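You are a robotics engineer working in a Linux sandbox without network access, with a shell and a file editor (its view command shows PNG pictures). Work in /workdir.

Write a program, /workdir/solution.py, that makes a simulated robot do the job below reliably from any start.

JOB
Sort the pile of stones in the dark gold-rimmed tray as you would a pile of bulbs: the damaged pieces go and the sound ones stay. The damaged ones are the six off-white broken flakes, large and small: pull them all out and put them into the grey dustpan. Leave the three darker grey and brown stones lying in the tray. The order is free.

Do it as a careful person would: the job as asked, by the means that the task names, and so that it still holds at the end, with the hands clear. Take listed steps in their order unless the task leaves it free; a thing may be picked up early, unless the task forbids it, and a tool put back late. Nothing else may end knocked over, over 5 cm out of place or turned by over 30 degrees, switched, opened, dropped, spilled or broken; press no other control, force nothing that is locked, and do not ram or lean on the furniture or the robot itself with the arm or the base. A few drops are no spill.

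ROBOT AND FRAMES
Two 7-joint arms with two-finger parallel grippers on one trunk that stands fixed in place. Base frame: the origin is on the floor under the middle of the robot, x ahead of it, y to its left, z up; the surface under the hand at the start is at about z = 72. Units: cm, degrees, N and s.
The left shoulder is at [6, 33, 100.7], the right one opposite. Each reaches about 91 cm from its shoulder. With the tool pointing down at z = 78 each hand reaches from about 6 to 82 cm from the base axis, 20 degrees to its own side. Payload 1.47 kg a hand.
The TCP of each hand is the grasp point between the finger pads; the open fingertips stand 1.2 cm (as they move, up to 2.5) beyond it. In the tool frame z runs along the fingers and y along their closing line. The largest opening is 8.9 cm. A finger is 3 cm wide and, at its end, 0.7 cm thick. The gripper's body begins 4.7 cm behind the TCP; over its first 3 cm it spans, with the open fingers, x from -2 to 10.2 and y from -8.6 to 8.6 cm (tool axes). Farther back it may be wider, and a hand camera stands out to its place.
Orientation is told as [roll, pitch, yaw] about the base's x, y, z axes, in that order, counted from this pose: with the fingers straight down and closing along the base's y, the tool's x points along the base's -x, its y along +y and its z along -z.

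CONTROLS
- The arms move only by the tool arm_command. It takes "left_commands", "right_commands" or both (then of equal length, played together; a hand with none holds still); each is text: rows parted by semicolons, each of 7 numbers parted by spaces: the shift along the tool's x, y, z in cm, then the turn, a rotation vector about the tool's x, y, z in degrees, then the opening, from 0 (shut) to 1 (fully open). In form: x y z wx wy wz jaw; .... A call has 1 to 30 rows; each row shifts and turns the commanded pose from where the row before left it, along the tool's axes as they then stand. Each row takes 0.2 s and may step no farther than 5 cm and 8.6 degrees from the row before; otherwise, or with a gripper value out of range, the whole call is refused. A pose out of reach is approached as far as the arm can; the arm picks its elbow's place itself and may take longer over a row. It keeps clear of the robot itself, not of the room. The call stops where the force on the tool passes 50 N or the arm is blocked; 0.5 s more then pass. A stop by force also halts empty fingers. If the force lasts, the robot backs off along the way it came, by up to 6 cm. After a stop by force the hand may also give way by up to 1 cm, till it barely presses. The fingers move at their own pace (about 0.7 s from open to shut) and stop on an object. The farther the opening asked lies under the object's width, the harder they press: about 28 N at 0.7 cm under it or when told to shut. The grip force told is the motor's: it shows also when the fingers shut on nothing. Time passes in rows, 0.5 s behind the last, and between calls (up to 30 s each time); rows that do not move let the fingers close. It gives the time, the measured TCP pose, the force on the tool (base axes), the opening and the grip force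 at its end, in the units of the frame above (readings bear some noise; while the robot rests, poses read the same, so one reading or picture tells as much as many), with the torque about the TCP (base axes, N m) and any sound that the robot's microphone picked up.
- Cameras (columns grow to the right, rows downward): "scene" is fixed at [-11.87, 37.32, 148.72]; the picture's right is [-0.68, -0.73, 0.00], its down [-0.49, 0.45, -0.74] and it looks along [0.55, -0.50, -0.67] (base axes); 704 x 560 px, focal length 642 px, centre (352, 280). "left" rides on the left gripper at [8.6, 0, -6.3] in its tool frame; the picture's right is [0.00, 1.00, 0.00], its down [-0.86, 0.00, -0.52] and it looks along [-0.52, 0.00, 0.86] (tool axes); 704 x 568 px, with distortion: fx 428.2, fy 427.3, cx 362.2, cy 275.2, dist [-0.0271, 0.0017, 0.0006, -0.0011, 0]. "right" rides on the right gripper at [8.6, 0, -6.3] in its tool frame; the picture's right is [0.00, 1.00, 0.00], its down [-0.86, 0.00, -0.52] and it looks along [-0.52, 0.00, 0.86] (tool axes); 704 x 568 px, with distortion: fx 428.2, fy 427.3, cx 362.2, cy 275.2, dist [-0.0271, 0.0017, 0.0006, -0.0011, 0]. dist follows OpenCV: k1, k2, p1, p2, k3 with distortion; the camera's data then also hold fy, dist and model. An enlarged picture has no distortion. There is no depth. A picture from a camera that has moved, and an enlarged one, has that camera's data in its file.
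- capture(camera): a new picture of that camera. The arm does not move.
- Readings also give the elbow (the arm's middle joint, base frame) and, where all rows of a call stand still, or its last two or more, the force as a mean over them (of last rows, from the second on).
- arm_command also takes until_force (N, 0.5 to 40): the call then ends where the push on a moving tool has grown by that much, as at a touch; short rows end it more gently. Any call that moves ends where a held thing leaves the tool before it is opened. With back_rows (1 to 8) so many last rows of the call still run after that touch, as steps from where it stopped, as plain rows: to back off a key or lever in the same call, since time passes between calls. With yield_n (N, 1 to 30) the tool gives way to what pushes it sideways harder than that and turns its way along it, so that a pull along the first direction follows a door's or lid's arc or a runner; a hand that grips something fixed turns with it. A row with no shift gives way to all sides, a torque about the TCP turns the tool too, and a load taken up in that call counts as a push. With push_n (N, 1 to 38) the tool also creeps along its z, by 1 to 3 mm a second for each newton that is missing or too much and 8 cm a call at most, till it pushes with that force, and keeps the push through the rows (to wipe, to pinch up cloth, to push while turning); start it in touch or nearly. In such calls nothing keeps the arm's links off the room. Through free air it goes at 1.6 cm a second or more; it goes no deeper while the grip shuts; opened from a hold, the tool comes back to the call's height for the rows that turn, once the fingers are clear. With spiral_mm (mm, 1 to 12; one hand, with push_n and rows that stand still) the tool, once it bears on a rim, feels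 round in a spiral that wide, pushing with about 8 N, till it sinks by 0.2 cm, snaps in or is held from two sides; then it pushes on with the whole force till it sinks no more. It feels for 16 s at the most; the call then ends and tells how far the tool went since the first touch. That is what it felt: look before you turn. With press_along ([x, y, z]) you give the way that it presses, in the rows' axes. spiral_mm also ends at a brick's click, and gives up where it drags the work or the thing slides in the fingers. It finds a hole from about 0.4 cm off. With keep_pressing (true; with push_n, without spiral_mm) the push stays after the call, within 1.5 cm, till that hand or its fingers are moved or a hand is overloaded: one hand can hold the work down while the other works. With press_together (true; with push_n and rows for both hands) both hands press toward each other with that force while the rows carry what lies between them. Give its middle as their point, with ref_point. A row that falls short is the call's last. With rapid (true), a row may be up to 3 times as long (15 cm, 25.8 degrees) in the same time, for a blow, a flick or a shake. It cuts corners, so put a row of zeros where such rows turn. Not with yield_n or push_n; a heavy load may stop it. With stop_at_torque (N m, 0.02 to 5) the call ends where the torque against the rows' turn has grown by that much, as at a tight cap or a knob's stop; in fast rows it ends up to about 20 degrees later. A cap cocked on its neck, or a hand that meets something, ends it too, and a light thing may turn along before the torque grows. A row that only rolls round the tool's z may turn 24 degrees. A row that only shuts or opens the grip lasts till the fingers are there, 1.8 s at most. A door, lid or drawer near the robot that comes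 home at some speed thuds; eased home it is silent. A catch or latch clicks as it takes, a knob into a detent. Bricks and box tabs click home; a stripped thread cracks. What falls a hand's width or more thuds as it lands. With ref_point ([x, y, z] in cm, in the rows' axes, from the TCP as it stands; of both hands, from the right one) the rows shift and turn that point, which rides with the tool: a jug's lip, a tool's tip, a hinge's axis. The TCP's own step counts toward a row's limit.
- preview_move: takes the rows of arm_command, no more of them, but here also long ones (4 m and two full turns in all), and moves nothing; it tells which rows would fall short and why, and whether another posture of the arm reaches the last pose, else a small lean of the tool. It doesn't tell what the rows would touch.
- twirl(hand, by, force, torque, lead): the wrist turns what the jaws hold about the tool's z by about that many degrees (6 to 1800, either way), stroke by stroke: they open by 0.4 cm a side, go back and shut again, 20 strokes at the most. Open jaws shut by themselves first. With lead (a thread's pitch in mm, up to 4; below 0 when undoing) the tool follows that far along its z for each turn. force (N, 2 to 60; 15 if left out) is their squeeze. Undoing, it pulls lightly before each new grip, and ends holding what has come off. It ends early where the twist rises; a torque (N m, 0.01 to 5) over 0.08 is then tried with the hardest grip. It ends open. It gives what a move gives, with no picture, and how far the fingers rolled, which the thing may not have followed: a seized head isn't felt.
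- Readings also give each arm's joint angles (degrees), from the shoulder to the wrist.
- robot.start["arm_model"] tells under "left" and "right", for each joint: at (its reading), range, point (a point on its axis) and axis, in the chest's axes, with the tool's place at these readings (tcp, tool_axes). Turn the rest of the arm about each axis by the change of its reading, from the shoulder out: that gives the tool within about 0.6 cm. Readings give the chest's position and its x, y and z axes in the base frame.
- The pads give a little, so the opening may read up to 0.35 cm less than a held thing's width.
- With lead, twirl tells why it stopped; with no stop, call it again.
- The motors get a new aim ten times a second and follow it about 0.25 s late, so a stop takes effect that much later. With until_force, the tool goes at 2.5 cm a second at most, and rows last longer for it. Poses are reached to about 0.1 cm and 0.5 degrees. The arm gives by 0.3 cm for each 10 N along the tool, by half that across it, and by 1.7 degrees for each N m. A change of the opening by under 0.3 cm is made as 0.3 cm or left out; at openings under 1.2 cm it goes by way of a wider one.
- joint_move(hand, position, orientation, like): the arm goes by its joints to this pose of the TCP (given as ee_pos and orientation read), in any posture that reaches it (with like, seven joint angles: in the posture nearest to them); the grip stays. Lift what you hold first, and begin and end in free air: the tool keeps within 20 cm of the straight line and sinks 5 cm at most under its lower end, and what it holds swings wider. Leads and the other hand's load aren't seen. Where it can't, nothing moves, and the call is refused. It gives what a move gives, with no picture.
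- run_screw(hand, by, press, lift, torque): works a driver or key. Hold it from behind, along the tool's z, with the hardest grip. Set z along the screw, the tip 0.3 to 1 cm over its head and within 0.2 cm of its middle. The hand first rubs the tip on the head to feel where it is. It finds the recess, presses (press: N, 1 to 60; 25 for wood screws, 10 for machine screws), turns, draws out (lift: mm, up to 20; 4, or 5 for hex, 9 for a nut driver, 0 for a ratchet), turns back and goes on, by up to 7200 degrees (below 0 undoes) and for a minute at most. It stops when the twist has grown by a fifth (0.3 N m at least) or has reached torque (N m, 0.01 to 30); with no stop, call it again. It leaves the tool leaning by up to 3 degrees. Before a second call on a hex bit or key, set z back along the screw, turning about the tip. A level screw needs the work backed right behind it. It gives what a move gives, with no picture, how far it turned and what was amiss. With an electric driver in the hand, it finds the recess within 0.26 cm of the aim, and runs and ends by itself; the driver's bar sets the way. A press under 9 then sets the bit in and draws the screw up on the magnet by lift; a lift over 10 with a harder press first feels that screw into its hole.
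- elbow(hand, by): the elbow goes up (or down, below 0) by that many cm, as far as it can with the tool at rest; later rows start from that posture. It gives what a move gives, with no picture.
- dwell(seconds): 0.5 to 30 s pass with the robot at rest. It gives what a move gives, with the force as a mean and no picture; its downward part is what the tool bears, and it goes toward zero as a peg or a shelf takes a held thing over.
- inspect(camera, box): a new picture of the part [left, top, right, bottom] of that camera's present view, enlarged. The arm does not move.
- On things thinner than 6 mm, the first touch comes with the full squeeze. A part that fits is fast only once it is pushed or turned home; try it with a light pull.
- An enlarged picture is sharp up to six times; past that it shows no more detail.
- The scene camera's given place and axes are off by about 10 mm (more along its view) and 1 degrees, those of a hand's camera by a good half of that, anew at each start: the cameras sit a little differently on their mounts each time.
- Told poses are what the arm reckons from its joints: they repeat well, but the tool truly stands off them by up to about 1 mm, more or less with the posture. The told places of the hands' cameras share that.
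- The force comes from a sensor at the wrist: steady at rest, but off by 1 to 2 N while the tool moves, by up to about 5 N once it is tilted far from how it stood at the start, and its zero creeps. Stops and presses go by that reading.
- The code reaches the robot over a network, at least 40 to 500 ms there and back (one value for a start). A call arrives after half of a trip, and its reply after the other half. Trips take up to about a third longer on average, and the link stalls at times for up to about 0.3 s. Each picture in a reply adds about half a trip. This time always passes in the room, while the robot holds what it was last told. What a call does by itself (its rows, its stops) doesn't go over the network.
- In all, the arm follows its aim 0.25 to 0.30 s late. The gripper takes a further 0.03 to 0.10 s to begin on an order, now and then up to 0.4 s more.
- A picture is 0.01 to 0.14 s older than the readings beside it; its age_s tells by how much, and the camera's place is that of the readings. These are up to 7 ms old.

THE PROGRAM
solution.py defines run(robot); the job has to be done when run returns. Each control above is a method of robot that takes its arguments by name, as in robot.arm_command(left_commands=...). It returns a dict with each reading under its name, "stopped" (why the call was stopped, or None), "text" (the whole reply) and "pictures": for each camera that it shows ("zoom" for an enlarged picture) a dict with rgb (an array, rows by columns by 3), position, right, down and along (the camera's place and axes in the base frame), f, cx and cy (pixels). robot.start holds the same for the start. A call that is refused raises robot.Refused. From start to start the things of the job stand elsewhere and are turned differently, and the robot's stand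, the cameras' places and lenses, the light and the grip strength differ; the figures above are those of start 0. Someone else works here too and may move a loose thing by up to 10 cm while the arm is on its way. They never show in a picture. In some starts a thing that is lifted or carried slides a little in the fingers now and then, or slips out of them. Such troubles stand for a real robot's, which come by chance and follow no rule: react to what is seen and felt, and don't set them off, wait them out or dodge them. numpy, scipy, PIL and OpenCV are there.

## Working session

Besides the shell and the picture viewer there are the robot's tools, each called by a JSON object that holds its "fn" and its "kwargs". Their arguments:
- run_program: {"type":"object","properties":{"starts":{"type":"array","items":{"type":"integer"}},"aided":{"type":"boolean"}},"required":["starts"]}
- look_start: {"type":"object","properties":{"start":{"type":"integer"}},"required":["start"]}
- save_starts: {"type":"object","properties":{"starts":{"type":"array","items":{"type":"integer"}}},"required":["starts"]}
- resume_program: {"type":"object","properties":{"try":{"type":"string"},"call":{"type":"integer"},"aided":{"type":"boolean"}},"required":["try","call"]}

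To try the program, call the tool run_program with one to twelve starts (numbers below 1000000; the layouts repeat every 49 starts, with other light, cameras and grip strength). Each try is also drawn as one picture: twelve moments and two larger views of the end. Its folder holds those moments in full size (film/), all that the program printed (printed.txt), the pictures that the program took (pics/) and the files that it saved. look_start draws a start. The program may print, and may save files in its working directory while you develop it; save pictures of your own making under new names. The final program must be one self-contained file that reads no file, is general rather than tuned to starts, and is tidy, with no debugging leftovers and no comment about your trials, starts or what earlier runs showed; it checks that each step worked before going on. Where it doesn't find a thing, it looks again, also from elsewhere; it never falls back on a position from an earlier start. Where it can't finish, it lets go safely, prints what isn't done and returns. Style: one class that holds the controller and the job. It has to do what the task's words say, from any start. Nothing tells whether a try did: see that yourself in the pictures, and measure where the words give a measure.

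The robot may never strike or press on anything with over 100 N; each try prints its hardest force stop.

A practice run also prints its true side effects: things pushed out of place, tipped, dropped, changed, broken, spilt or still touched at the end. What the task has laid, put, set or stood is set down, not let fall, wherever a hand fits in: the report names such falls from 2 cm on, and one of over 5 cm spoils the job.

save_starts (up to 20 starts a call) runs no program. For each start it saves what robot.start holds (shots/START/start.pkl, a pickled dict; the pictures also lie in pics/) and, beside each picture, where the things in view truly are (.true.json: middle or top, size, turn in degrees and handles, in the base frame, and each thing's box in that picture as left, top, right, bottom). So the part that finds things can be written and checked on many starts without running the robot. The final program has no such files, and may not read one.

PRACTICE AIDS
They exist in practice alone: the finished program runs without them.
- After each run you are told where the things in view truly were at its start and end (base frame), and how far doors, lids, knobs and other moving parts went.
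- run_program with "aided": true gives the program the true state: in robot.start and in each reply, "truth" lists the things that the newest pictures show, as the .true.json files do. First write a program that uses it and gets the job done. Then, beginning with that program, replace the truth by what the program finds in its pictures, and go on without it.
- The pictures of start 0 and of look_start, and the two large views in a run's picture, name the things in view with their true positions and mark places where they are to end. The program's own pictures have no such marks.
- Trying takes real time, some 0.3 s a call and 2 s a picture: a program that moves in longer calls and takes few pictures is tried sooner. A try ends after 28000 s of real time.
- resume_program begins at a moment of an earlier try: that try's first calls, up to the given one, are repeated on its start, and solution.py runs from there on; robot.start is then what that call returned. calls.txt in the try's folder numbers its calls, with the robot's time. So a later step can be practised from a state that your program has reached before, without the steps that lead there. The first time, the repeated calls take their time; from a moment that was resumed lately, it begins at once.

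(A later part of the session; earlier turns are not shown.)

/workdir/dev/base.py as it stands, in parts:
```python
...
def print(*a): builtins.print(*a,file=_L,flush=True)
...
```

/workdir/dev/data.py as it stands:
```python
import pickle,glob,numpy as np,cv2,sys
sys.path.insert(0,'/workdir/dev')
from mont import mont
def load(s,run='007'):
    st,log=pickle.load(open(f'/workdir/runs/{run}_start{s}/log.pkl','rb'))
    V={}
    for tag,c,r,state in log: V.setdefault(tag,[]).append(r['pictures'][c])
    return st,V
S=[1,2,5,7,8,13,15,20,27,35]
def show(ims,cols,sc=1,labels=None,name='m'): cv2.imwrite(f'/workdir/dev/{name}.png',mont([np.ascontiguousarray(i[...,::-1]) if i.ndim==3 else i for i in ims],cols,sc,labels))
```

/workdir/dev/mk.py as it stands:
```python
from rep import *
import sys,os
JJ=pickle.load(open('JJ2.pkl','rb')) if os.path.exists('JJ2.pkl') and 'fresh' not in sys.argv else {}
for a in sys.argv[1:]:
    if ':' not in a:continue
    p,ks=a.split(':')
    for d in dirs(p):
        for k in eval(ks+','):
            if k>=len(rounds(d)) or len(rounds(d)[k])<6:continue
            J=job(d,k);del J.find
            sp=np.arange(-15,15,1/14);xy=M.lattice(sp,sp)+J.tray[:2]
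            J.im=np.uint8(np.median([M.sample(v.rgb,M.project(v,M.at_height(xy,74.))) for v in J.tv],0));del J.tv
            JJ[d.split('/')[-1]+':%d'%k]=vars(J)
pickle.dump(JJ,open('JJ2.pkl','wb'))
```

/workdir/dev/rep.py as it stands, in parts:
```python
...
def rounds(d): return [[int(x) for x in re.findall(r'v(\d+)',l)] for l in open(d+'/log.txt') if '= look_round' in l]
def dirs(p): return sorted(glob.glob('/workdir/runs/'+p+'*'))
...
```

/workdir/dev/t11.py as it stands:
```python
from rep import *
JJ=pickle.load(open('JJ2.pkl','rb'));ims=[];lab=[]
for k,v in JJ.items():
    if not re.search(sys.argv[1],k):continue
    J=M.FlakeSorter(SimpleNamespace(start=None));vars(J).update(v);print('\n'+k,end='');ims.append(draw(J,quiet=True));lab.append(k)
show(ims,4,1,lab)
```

View /workdir/dev/m.png

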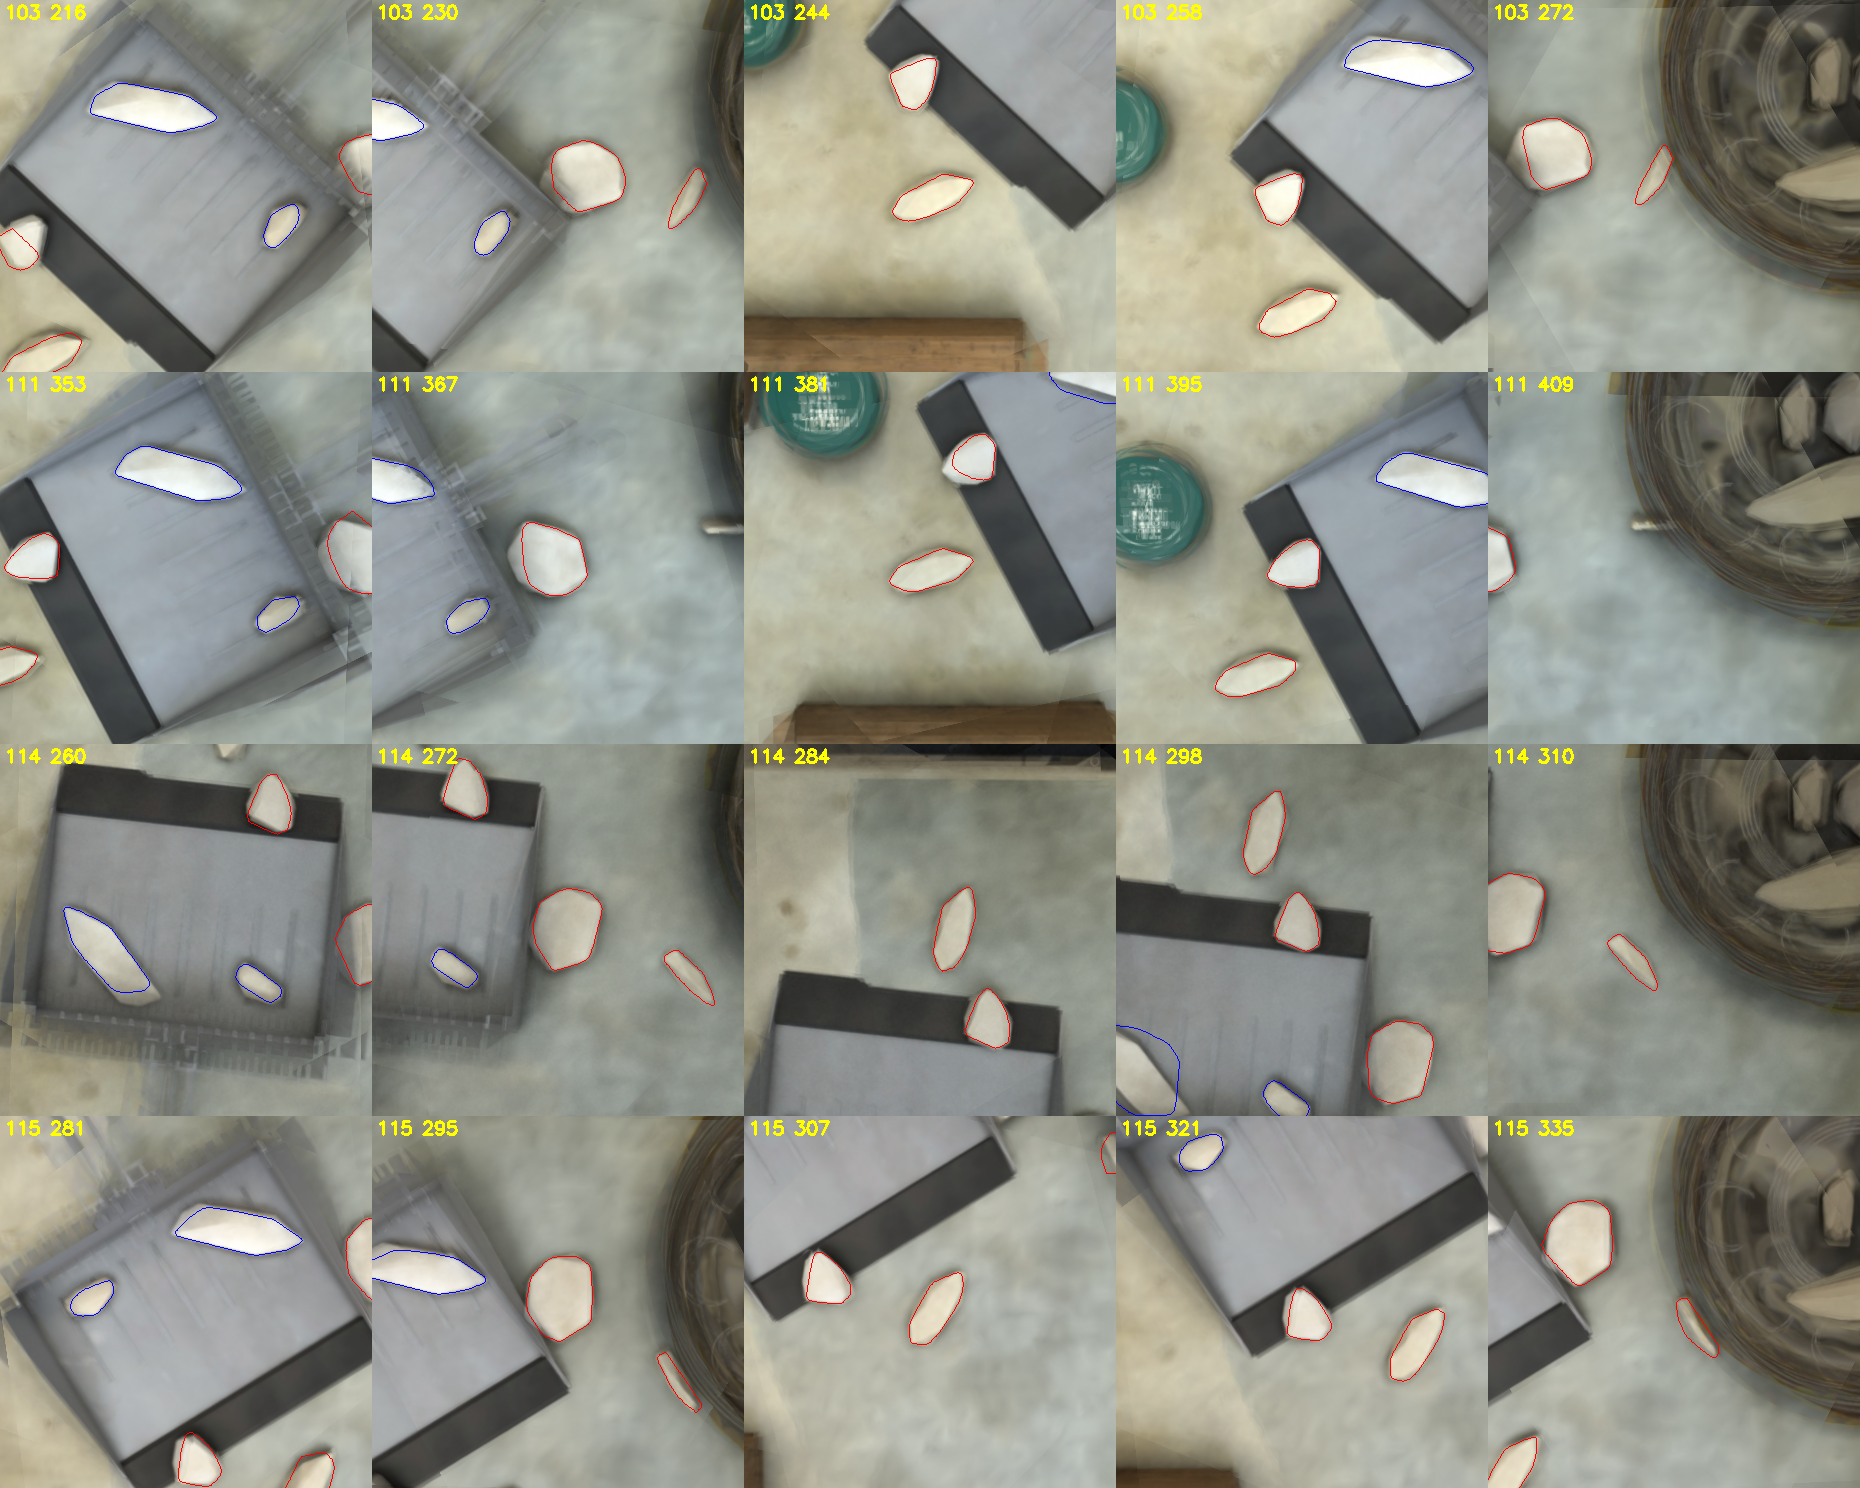

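```bash
cd /workdir && python dev/picks.py 017 '0?' | cut -c1-260; python dev/picks.py 015 '0?' | cut -c1-260; cd dev; python - <<'E'
from rep import *
for d in dirs('017')+dirs('015'): print(d[-12:],[ (k,r[0]) for k,r in enumerate(rounds(d)) if len(r)==6])
E
```

```text
103 0 p(9.7,-4.1,74.58) | s0.24 az45 (9.7,-4.1) l(0.00,0.00) w4.36 d RAKE s-0.40 way[ 0.58 -1.  ] MISS S1
103 ? p(9.7,-4.8,74.42) | s-0.03 az120 (8.7,-5.6) l(0.13,-0.17) w2.35 d #180 tip74.11 b0.37 #182 tip73.99 b0.49 gap1.80 F 3.6 HELD in S0 S0 S0 S0 S0 S0
111 0 p(9.0,-3.9,74.47) | s0.19 az52 (9.3,-4.2) l(0.00,0.07) w4.39 d RAKE s-0.12 way[ 1.69 -0.45] MISS S1
111 ? p(10.9,-4.1,74.22) | s0.11 az75 (10.1,-3.9) l(0.00,0.07) w4.46 d #179 tip73.77 b0.47 #181 tip73.70 b0.54 gap4.40 F 1.9 MISS S1
111 ? p(11.1,-1.9,74.21) | s0.21 az82 (10.8,-1.8) l(-0.07,0.03) w4.44 d #206 tip73.73 b0.49 #208 tip73.56 b0.66 gap4.40 F 2.1 MISS S1
111 ? p(10.6,2.0,74.15) | s-0.14 az98 (11.4,2.0) l(-0.23,0.00) w4.45 d #231 tip73.97 b0.32 #233 tip73.86 b0.43 gap0.95 F 19.9 MISS S1
111 ? p(10.8,1.8,74.14) | s-0.16 az98 (11.2,1.8) l(-0.17,-0.03) w4.26 d #255 tip73.80 b0.42 #257 tip73.71 b0.51 gap4.20 F 3.8 MISS S1
111 ? p(10.6,2.6,74.19) | s-0.50 az90 (11.0,2.5) l(-0.23,-0.07) w4.24 d RAKE s-0.20 way[ 0.58 -1.  ] MISS S1
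111 ? p(10.8,1.9,74.16) | s-0.53 az98 (11.6,1.9) l(-0.30,-0.03) w4.38 d RAKE s-0.36 way[-0.   -2.65] MISS S1
111 ? p(10.9,-0.5,74.21) | s0.17 az90 (10.9,-0.6) l(0.00,0.03) w3.83 d #322 tip73.72 b0.47 #324 tip73.68 b0.51 gap2.35 F 1.4 HELD in S0 S0 S0 S0 S0 S0
114 0 p(9.0,-4.0,74.37) | s0.22 az45 (8.9,-4.1) l(0.03,0.07) w4.26 d RAKE s-0.11 way[ 1.69 -0.45] MISS S1
114 ? p(10.7,-4.2,74.24) | s0.00 az82 (10.7,-4.2) l(-0.13,0.17) w4.41 d RAKE s0.14 way[-0.3  -1.11] MISS S1
114 ? p(10.1,-5.1,74.18) | s0.14 az60 (9.4,-4.7) l(-0.10,0.10) w4.41 d #200 tip73.48 b0.58 #202 tip73.42 b0.64 gap4.45 F 5.2 MISS S1
114 ? p(10.1,-2.6,74.02) | s-0.01 az90 (10.9,-2.6) l(-0.13,0.13) w4.12 d #225 tip73.75 b0.47 #227 tip73.67 b0.55 gap4.06 F 2.0 HELD in S0 S0 S0 S0 S0 S0
115 0 p(9.1,-3.9,74.54) | s0.27 az30 (9.1,-4.0) l(0.00,0.00) w3.91 d RAKE s-0.24 way[ 0.3  -1.11] MISS S1
115 0 p(9.2,-4.5,74.47) | s0.26 az45 (9.2,-4.6) l(0.00,0.03) w4.34 d RAKE s-0.23 way[ 1.11 -0.3 ] MISS S1
115 ? p(10.3,-4.5,74.12) | s-0.27 az68 (10.7,-4.6) l(-0.27,0.13) w4.51 d RAKE s-0.16 way[-0.3  -1.11] MISS S1
115 ? p(9.7,-5.2,74.10) | s0.02 az52 (9.4,-4.9) l(-0.13,0.13) w4.40 d #223 tip73.44 b0.57 #225 tip73.33 b0.68 gap4.44 F 3.0 MISS S1
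115 ? p(9.5,-4.7,74.09) | s-0.15 az68 (9.9,-4.8) l(-0.13,0.10) w4.41 d #248 tip73.50 b0.61 #250 tip73.41 b0.70 gap4.44 F 1.7 HELD in S0 S0 S0 S0 S0 S0
100 0 p(9.0,-4.0,74.57) | s0.23 az15 (8.9,-4.0) l(-0.03,-0.03) w3.25 d RAKE s-0.26 way[ 1.11 -0.3 ] MISS S1
100 ? p(10.1,-4.0,74.14) | s0.09 az75 (10.5,-4.1) l(-0.13,0.10) w4.41 d #126 tip73.62 b0.61 gap4.42 F 2.6 MISS S1
100 ? p(10.6,-2.3,74.06) | s-0.10 az82 (11.0,-2.3) l(-0.17,0.10) w4.35 d #150 tip73.53 b0.61 gap4.32 F 0.1 HELD in
103 0 p(9.2,-3.7,74.15) | s0.18 az68 (9.6,-3.7) l(-0.07,0.10) w4.35 d #115 tip73.65 b0.54 gap4.40 F 0.0 HELD in
103 ? p(9.1,2.8,73.66) RAKE s-0.34 way[ 2.29 -1.33] MISS S1
103 ? p(10.0,2.0,73.75) | s-0.46 az90 (10.8,2.1) l(-0.13,-0.10) w4.88 d RAKE s-0.31 way[ 1.52 -0.88] MISS S1
103 ? p(10.7,1.6,73.78) | s-0.40 az90 (10.7,1.5) l(-0.13,-0.10) w4.64 d RAKE s0.13 way[0.   1.75] MISS S1
103 ? p(10.0,2.6,73.77) | s-0.31 az90 (10.8,2.5) l(-0.13,-0.13) w4.16 d #192 tip73.76 b0.31 gap0.00 F 8.3 MISS S1
103 ? p(9.6,2.6,73.72) RAKE s-0.53 way[1.69 0.45] MISS S1
103 ? p(10.4,3.3,73.71) RAKE s-0.49 way[0.3  1.11] MISS S1
109 0 p(9.0,-4.0,74.58) | s0.20 az38 (8.9,-4.1) l(-0.03,-0.03) w4.11 d RAKE s-0.35 way[ 1.11 -0.3 ] MISS S1
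109 ? p(10.4,-3.9,74.67) | s0.01 az68 (11.1,-4.2) l(-0.17,0.07) w4.39 d #127 tip74.21 b0.61 gap4.41 F 0.0 HELD in
113 0 p(9.0,-4.0,74.57) | s0.24 az15 (8.9,-4.0) l(-0.03,0.00) w3.28 d RAKE s-0.26 way[ 1.11 -0.3 ] MISS S1
113 ? p(10.3,-3.9,74.60) | s0.26 az45 (9.7,-3.4) l(0.00,0.00) w4.20 d RAKE s-0.54 way[0.81 0.81] MISS S1
113 ? p(11.2,-3.1,74.60) | s0.02 az52 (10.3,-2.3) l(0.00,0.00) w4.39 d #142 tip74.14 b0.50 gap4.32 F 0.0 HELD in
017_start103 [(0, 4), (2, 56), (3, 87), (4, 118), (5, 147), (6, 166), (7, 196), (9, 216), (10, 230), (11, 244), (12, 258), (13, 272)]
017_start111 [(0, 5), (2, 59), (3, 88), (4, 117), (5, 146), (6, 165), (7, 190), (8, 217), (9, 241), (10, 265), (11, 284), (12, 306), (13, 336), (15, 353), (16, 367), (17, 381), (18, 395), (19, 409)]
017_start114 [(0, 5), (2, 54), (3, 83), (4, 114), (5, 143), (6, 164), (7, 183), (8, 211), (9, 241), (11, 260), (12, 272), (13, 284), (14, 298), (15, 310)]
017_start115 [(0, 4), (2, 56), (3, 87), (4, 116), (5, 145), (6, 164), (7, 185), (8, 206), (9, 233), (10, 262), (12, 281), (13, 295), (14, 307), (15, 321), (16, 335)]
015_start100 [(1, 10), (2, 110), (3, 134)]
015_start103 [(1, 9), (2, 98), (3, 136), (4, 157), (5, 176), (6, 198), (7, 217), (8, 238)]
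015_start109 [(1, 9), (2, 113)]
015_start113 [(1, 10), (2, 106), (3, 125)]
```

```bash
cd /workdir/dev && python mk.py fresh 017_start103:0,5,6 017_start111:5,6,7,8 017_start114:5,6,7 017_start115:5,6,7,8 015_start103:3,5 && python t11.py .
```

```text
Traceback (most recent call last):
  File "/workdir/dev/mk.py", line 10, in <module>
    J=job(d,k);del J.find
  File "/workdir/dev/rep.py", line 18, in job
    tr=M.locate(tv,M.tray_pattern,tv[0].tray,(8,8))[0];J.find=lambda *a:(tr,tv);J.survey_tray();J.tv=tv;return J
       ~~~~~~~~^^^^^^^^^^^^^^^^^^^^^^^^^^^^^^^^^^^^
  File "/workdir/dev/main.py", line 238, in locate
    place, score = match(views, pattern(1.2), middle, span, 1.0 if turns else 0.5, range(0, 360, 8) if turns else [0])
                   ~~~~~^^^^^^^^^^^^^^^^^^^^^^^^^^^^^^^^^^^^^^^^^^^^^^^^^^^^^^^^^^^^^^^^^^^^^^^^^^^^^^^^^^^^^^^^^^^^^^
  File "/workdir/dev/main.py", line 212, in match
    plane = lattice(*[middle[i] + step * np.arange(-count[i] - pad, count[i] + pad + 1) for i in (0, 1)])
                      ~~~~~~^^^
TypeError: 'NoneType' object is not subscriptable
```

View /workdir/dev/m.png

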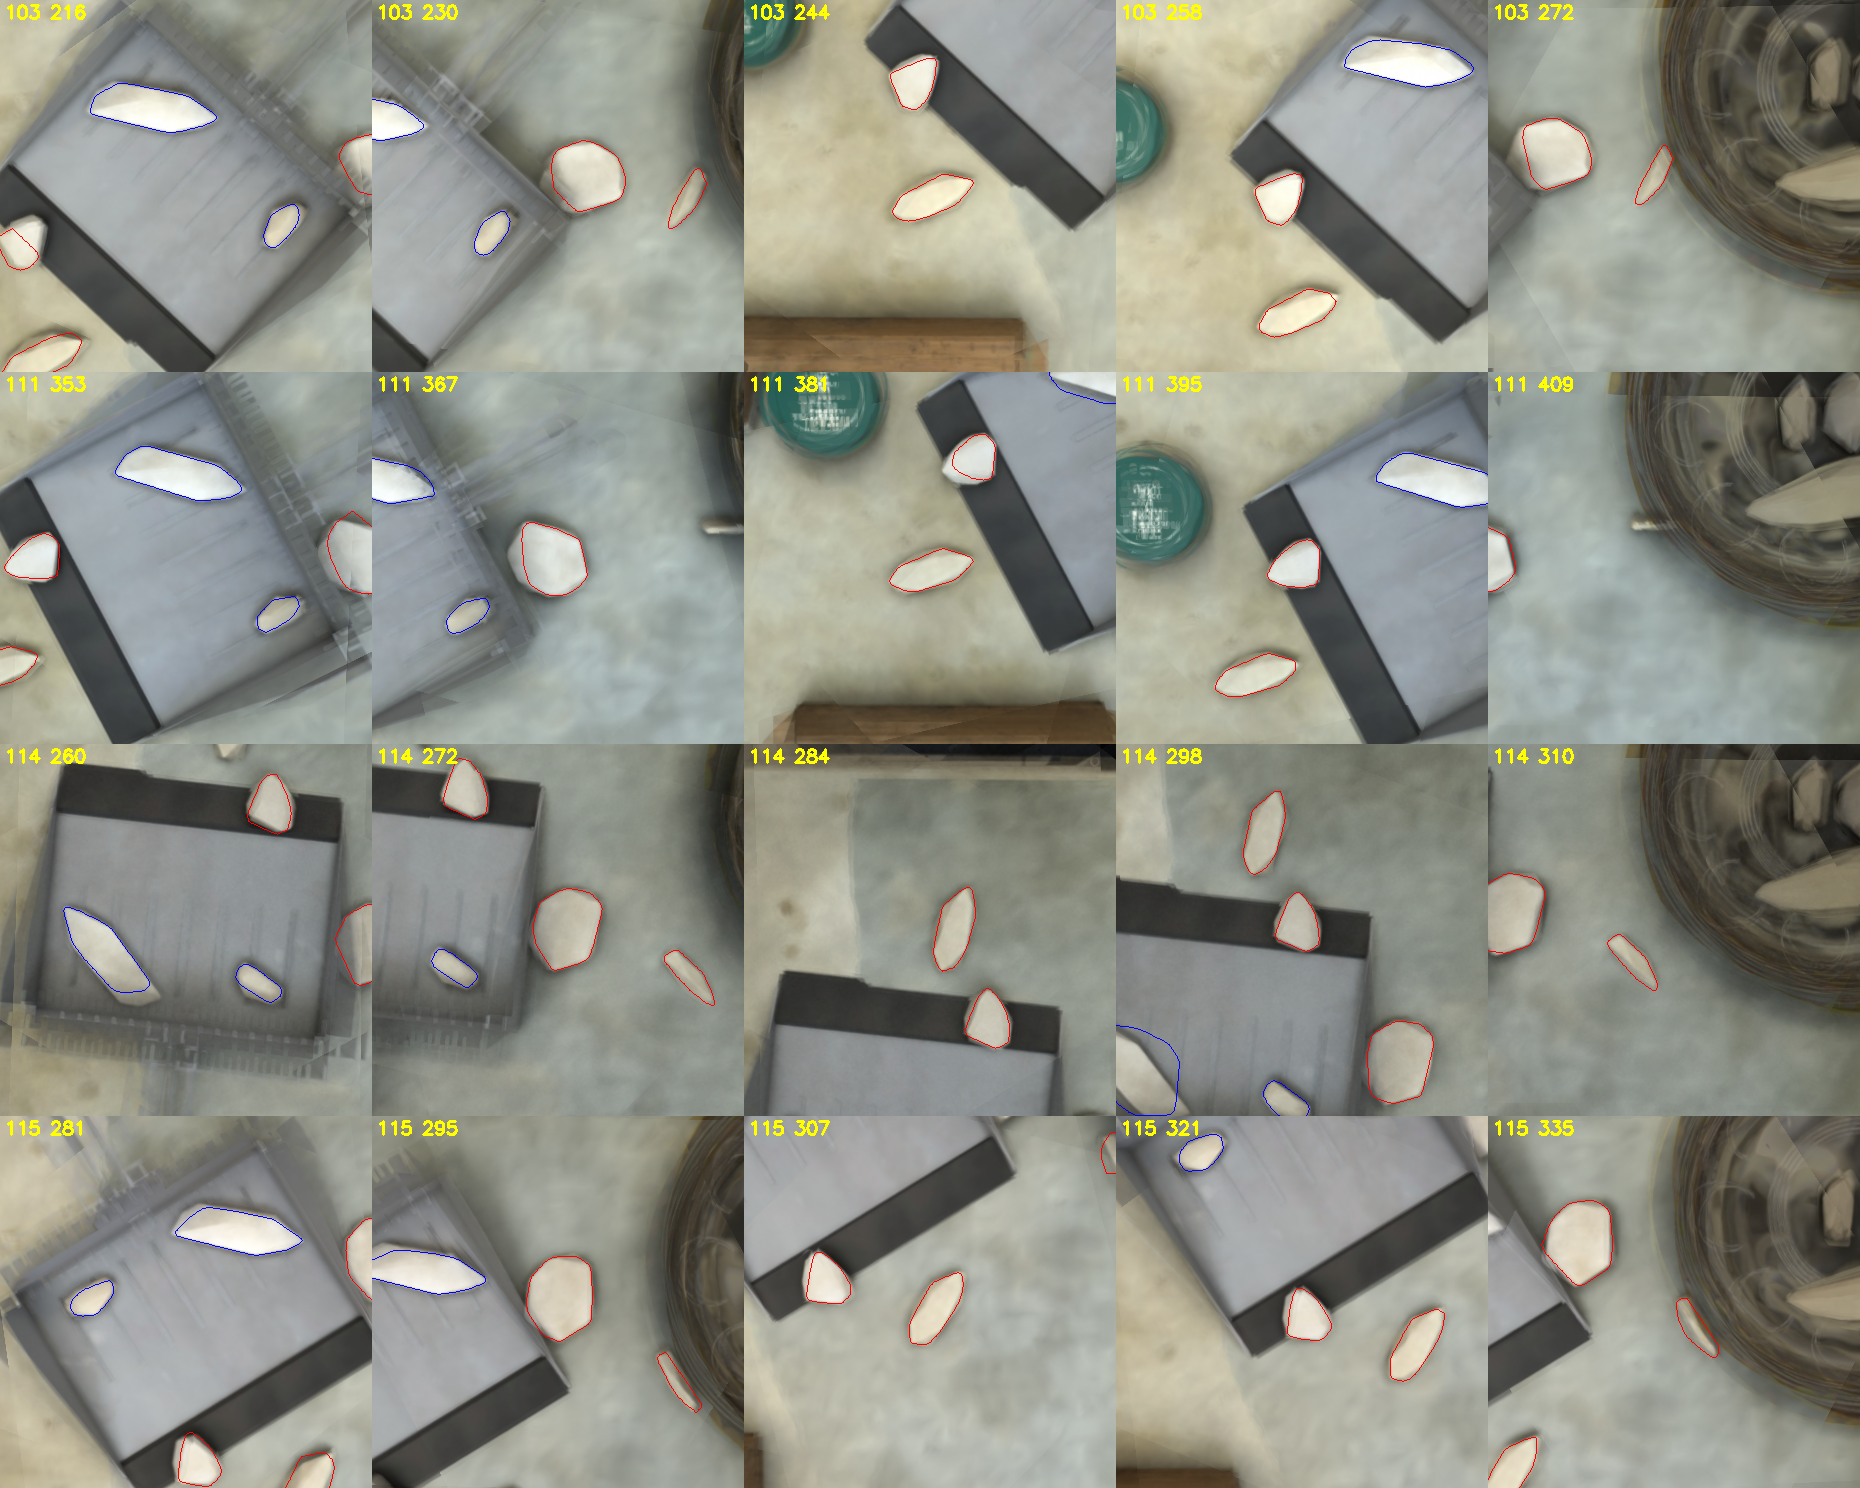

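```bash
cd /workdir/dev && sed -i 's/M.tray_pattern,tv\[0\].tray,(8,8)/M.tray_pattern,(47,13),(10,10)/' rep.py && python mk.py fresh 017_start103:0,5,6 017_start111:5,6,7,8 017_start114:5,6,7 017_start115:5,6,7,8 015_start103:3,5 && python t11.py .
```

```text
017_start103:0 2:0.54 3:0.53 4:0.53 5:0.53
  1 [8.17 2.44] r1.97 az 0 [ 0.   -0.07] w 1.98 score 0.38
  0 [ 9.04 -4.1 ] r1.29 az 22 [ 0.   -0.03] w 3.59 score 0.29 RAKE [ 0.58 -1.  ] [-0.14  0.24] -0.24 t1.0
017_start103:5
  ? [ 9.75 -4.07] r1.39 az 45 [0. 0.] w 4.35 score 0.25 RAKE [ 1.   -0.58] [-0.3   0.17] -0.37 t0.4
017_start103:6
  ? [ 9.64 -4.84] r1.19 az 30 [0.07 0.03] w 4.39 score 0.04 RAKE [-1.33 -2.29] [0.03 0.06] -0.11 t0.5
017_start111:5
  0 [ 9.03 -3.92] r1.30 az 52 [0.   0.07] w 4.41 score 0.16 RAKE [ 1.11 -0.3 ] [-0.22  0.06] -0.12 t1.2
017_start111:6
  ? [10.91 -4.1 ] r0.80 az 75 [0.   0.07] w 4.46 score 0.13
017_start111:7
  ? [11.14 -1.89] r0.88 az 82 [-0.03  0.03] w 4.44 score 0.25
017_start111:8
  ? [10.56  1.96] r0.95 az 98 [-0.23  0.  ] w 4.39 score -0.08 RAKE [0.81 0.81] [-0.25 -0.25] -0.17 t1.0
017_start114:5
  0 [ 8.98 -4.02] r1.25 az 68 [0.03 0.03] w 4.39 score 0.21 RAKE [-0.3  -1.11] [0.01 0.05] -0.08 t1.1
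017_start114:6
  ? [10.71 -4.22] r0.86 az 82 [0.03 0.13] w 4.42 score -0.02 RAKE [-0.3  -1.11] [0.04 0.14] 0.14 t1.3
017_start114:7
  ? [10.14 -5.07] r0.87 az 60 [-0.1  0.1] w 4.42 score 0.12
017_start115:5
  0 [ 9.14 -3.93] r1.36 az 23 [0. 0.] w 3.67 score 0.25 RAKE [ 1.69 -0.45] [-0.33  0.09] -0.23 t1.0
017_start115:6
  ? [ 9.21 -4.55] r1.26 az 45 [0.   0.03] w 4.35 score 0.28 RAKE [-0.   -1.15] [0.   0.18] -0.17 t0.7
017_start115:7
  ? [10.27 -4.5 ] r0.87 az 68 [-0.27  0.13] w 4.47 score -0.13 RAKE [-0.3  -1.11] [0.04 0.14] -0.17 t0.6
017_start115:8
  ? [ 9.68 -5.18] r0.85 az 60 [-0.17  0.13] w 4.45 score -0.02 RAKE [0.58 1.  ] [-0.03 -0.05] 0.03 t0.6
015_start103:3
  ? [10.    2.07] r0.61 az 90 [-0.13 -0.1 ] w 4.87 score -0.38 RAKE [1.15 0.  ] [-0.29 -0.  ] -0.03 t1.0
015_start103:5
  ? [10.    2.63] r0.63 az 90 [-0.13 -0.13] w 4.16 score -0.28 RAKE [1.15 0.  ] [-0.33 -0.  ] -0.01 t1.1
```

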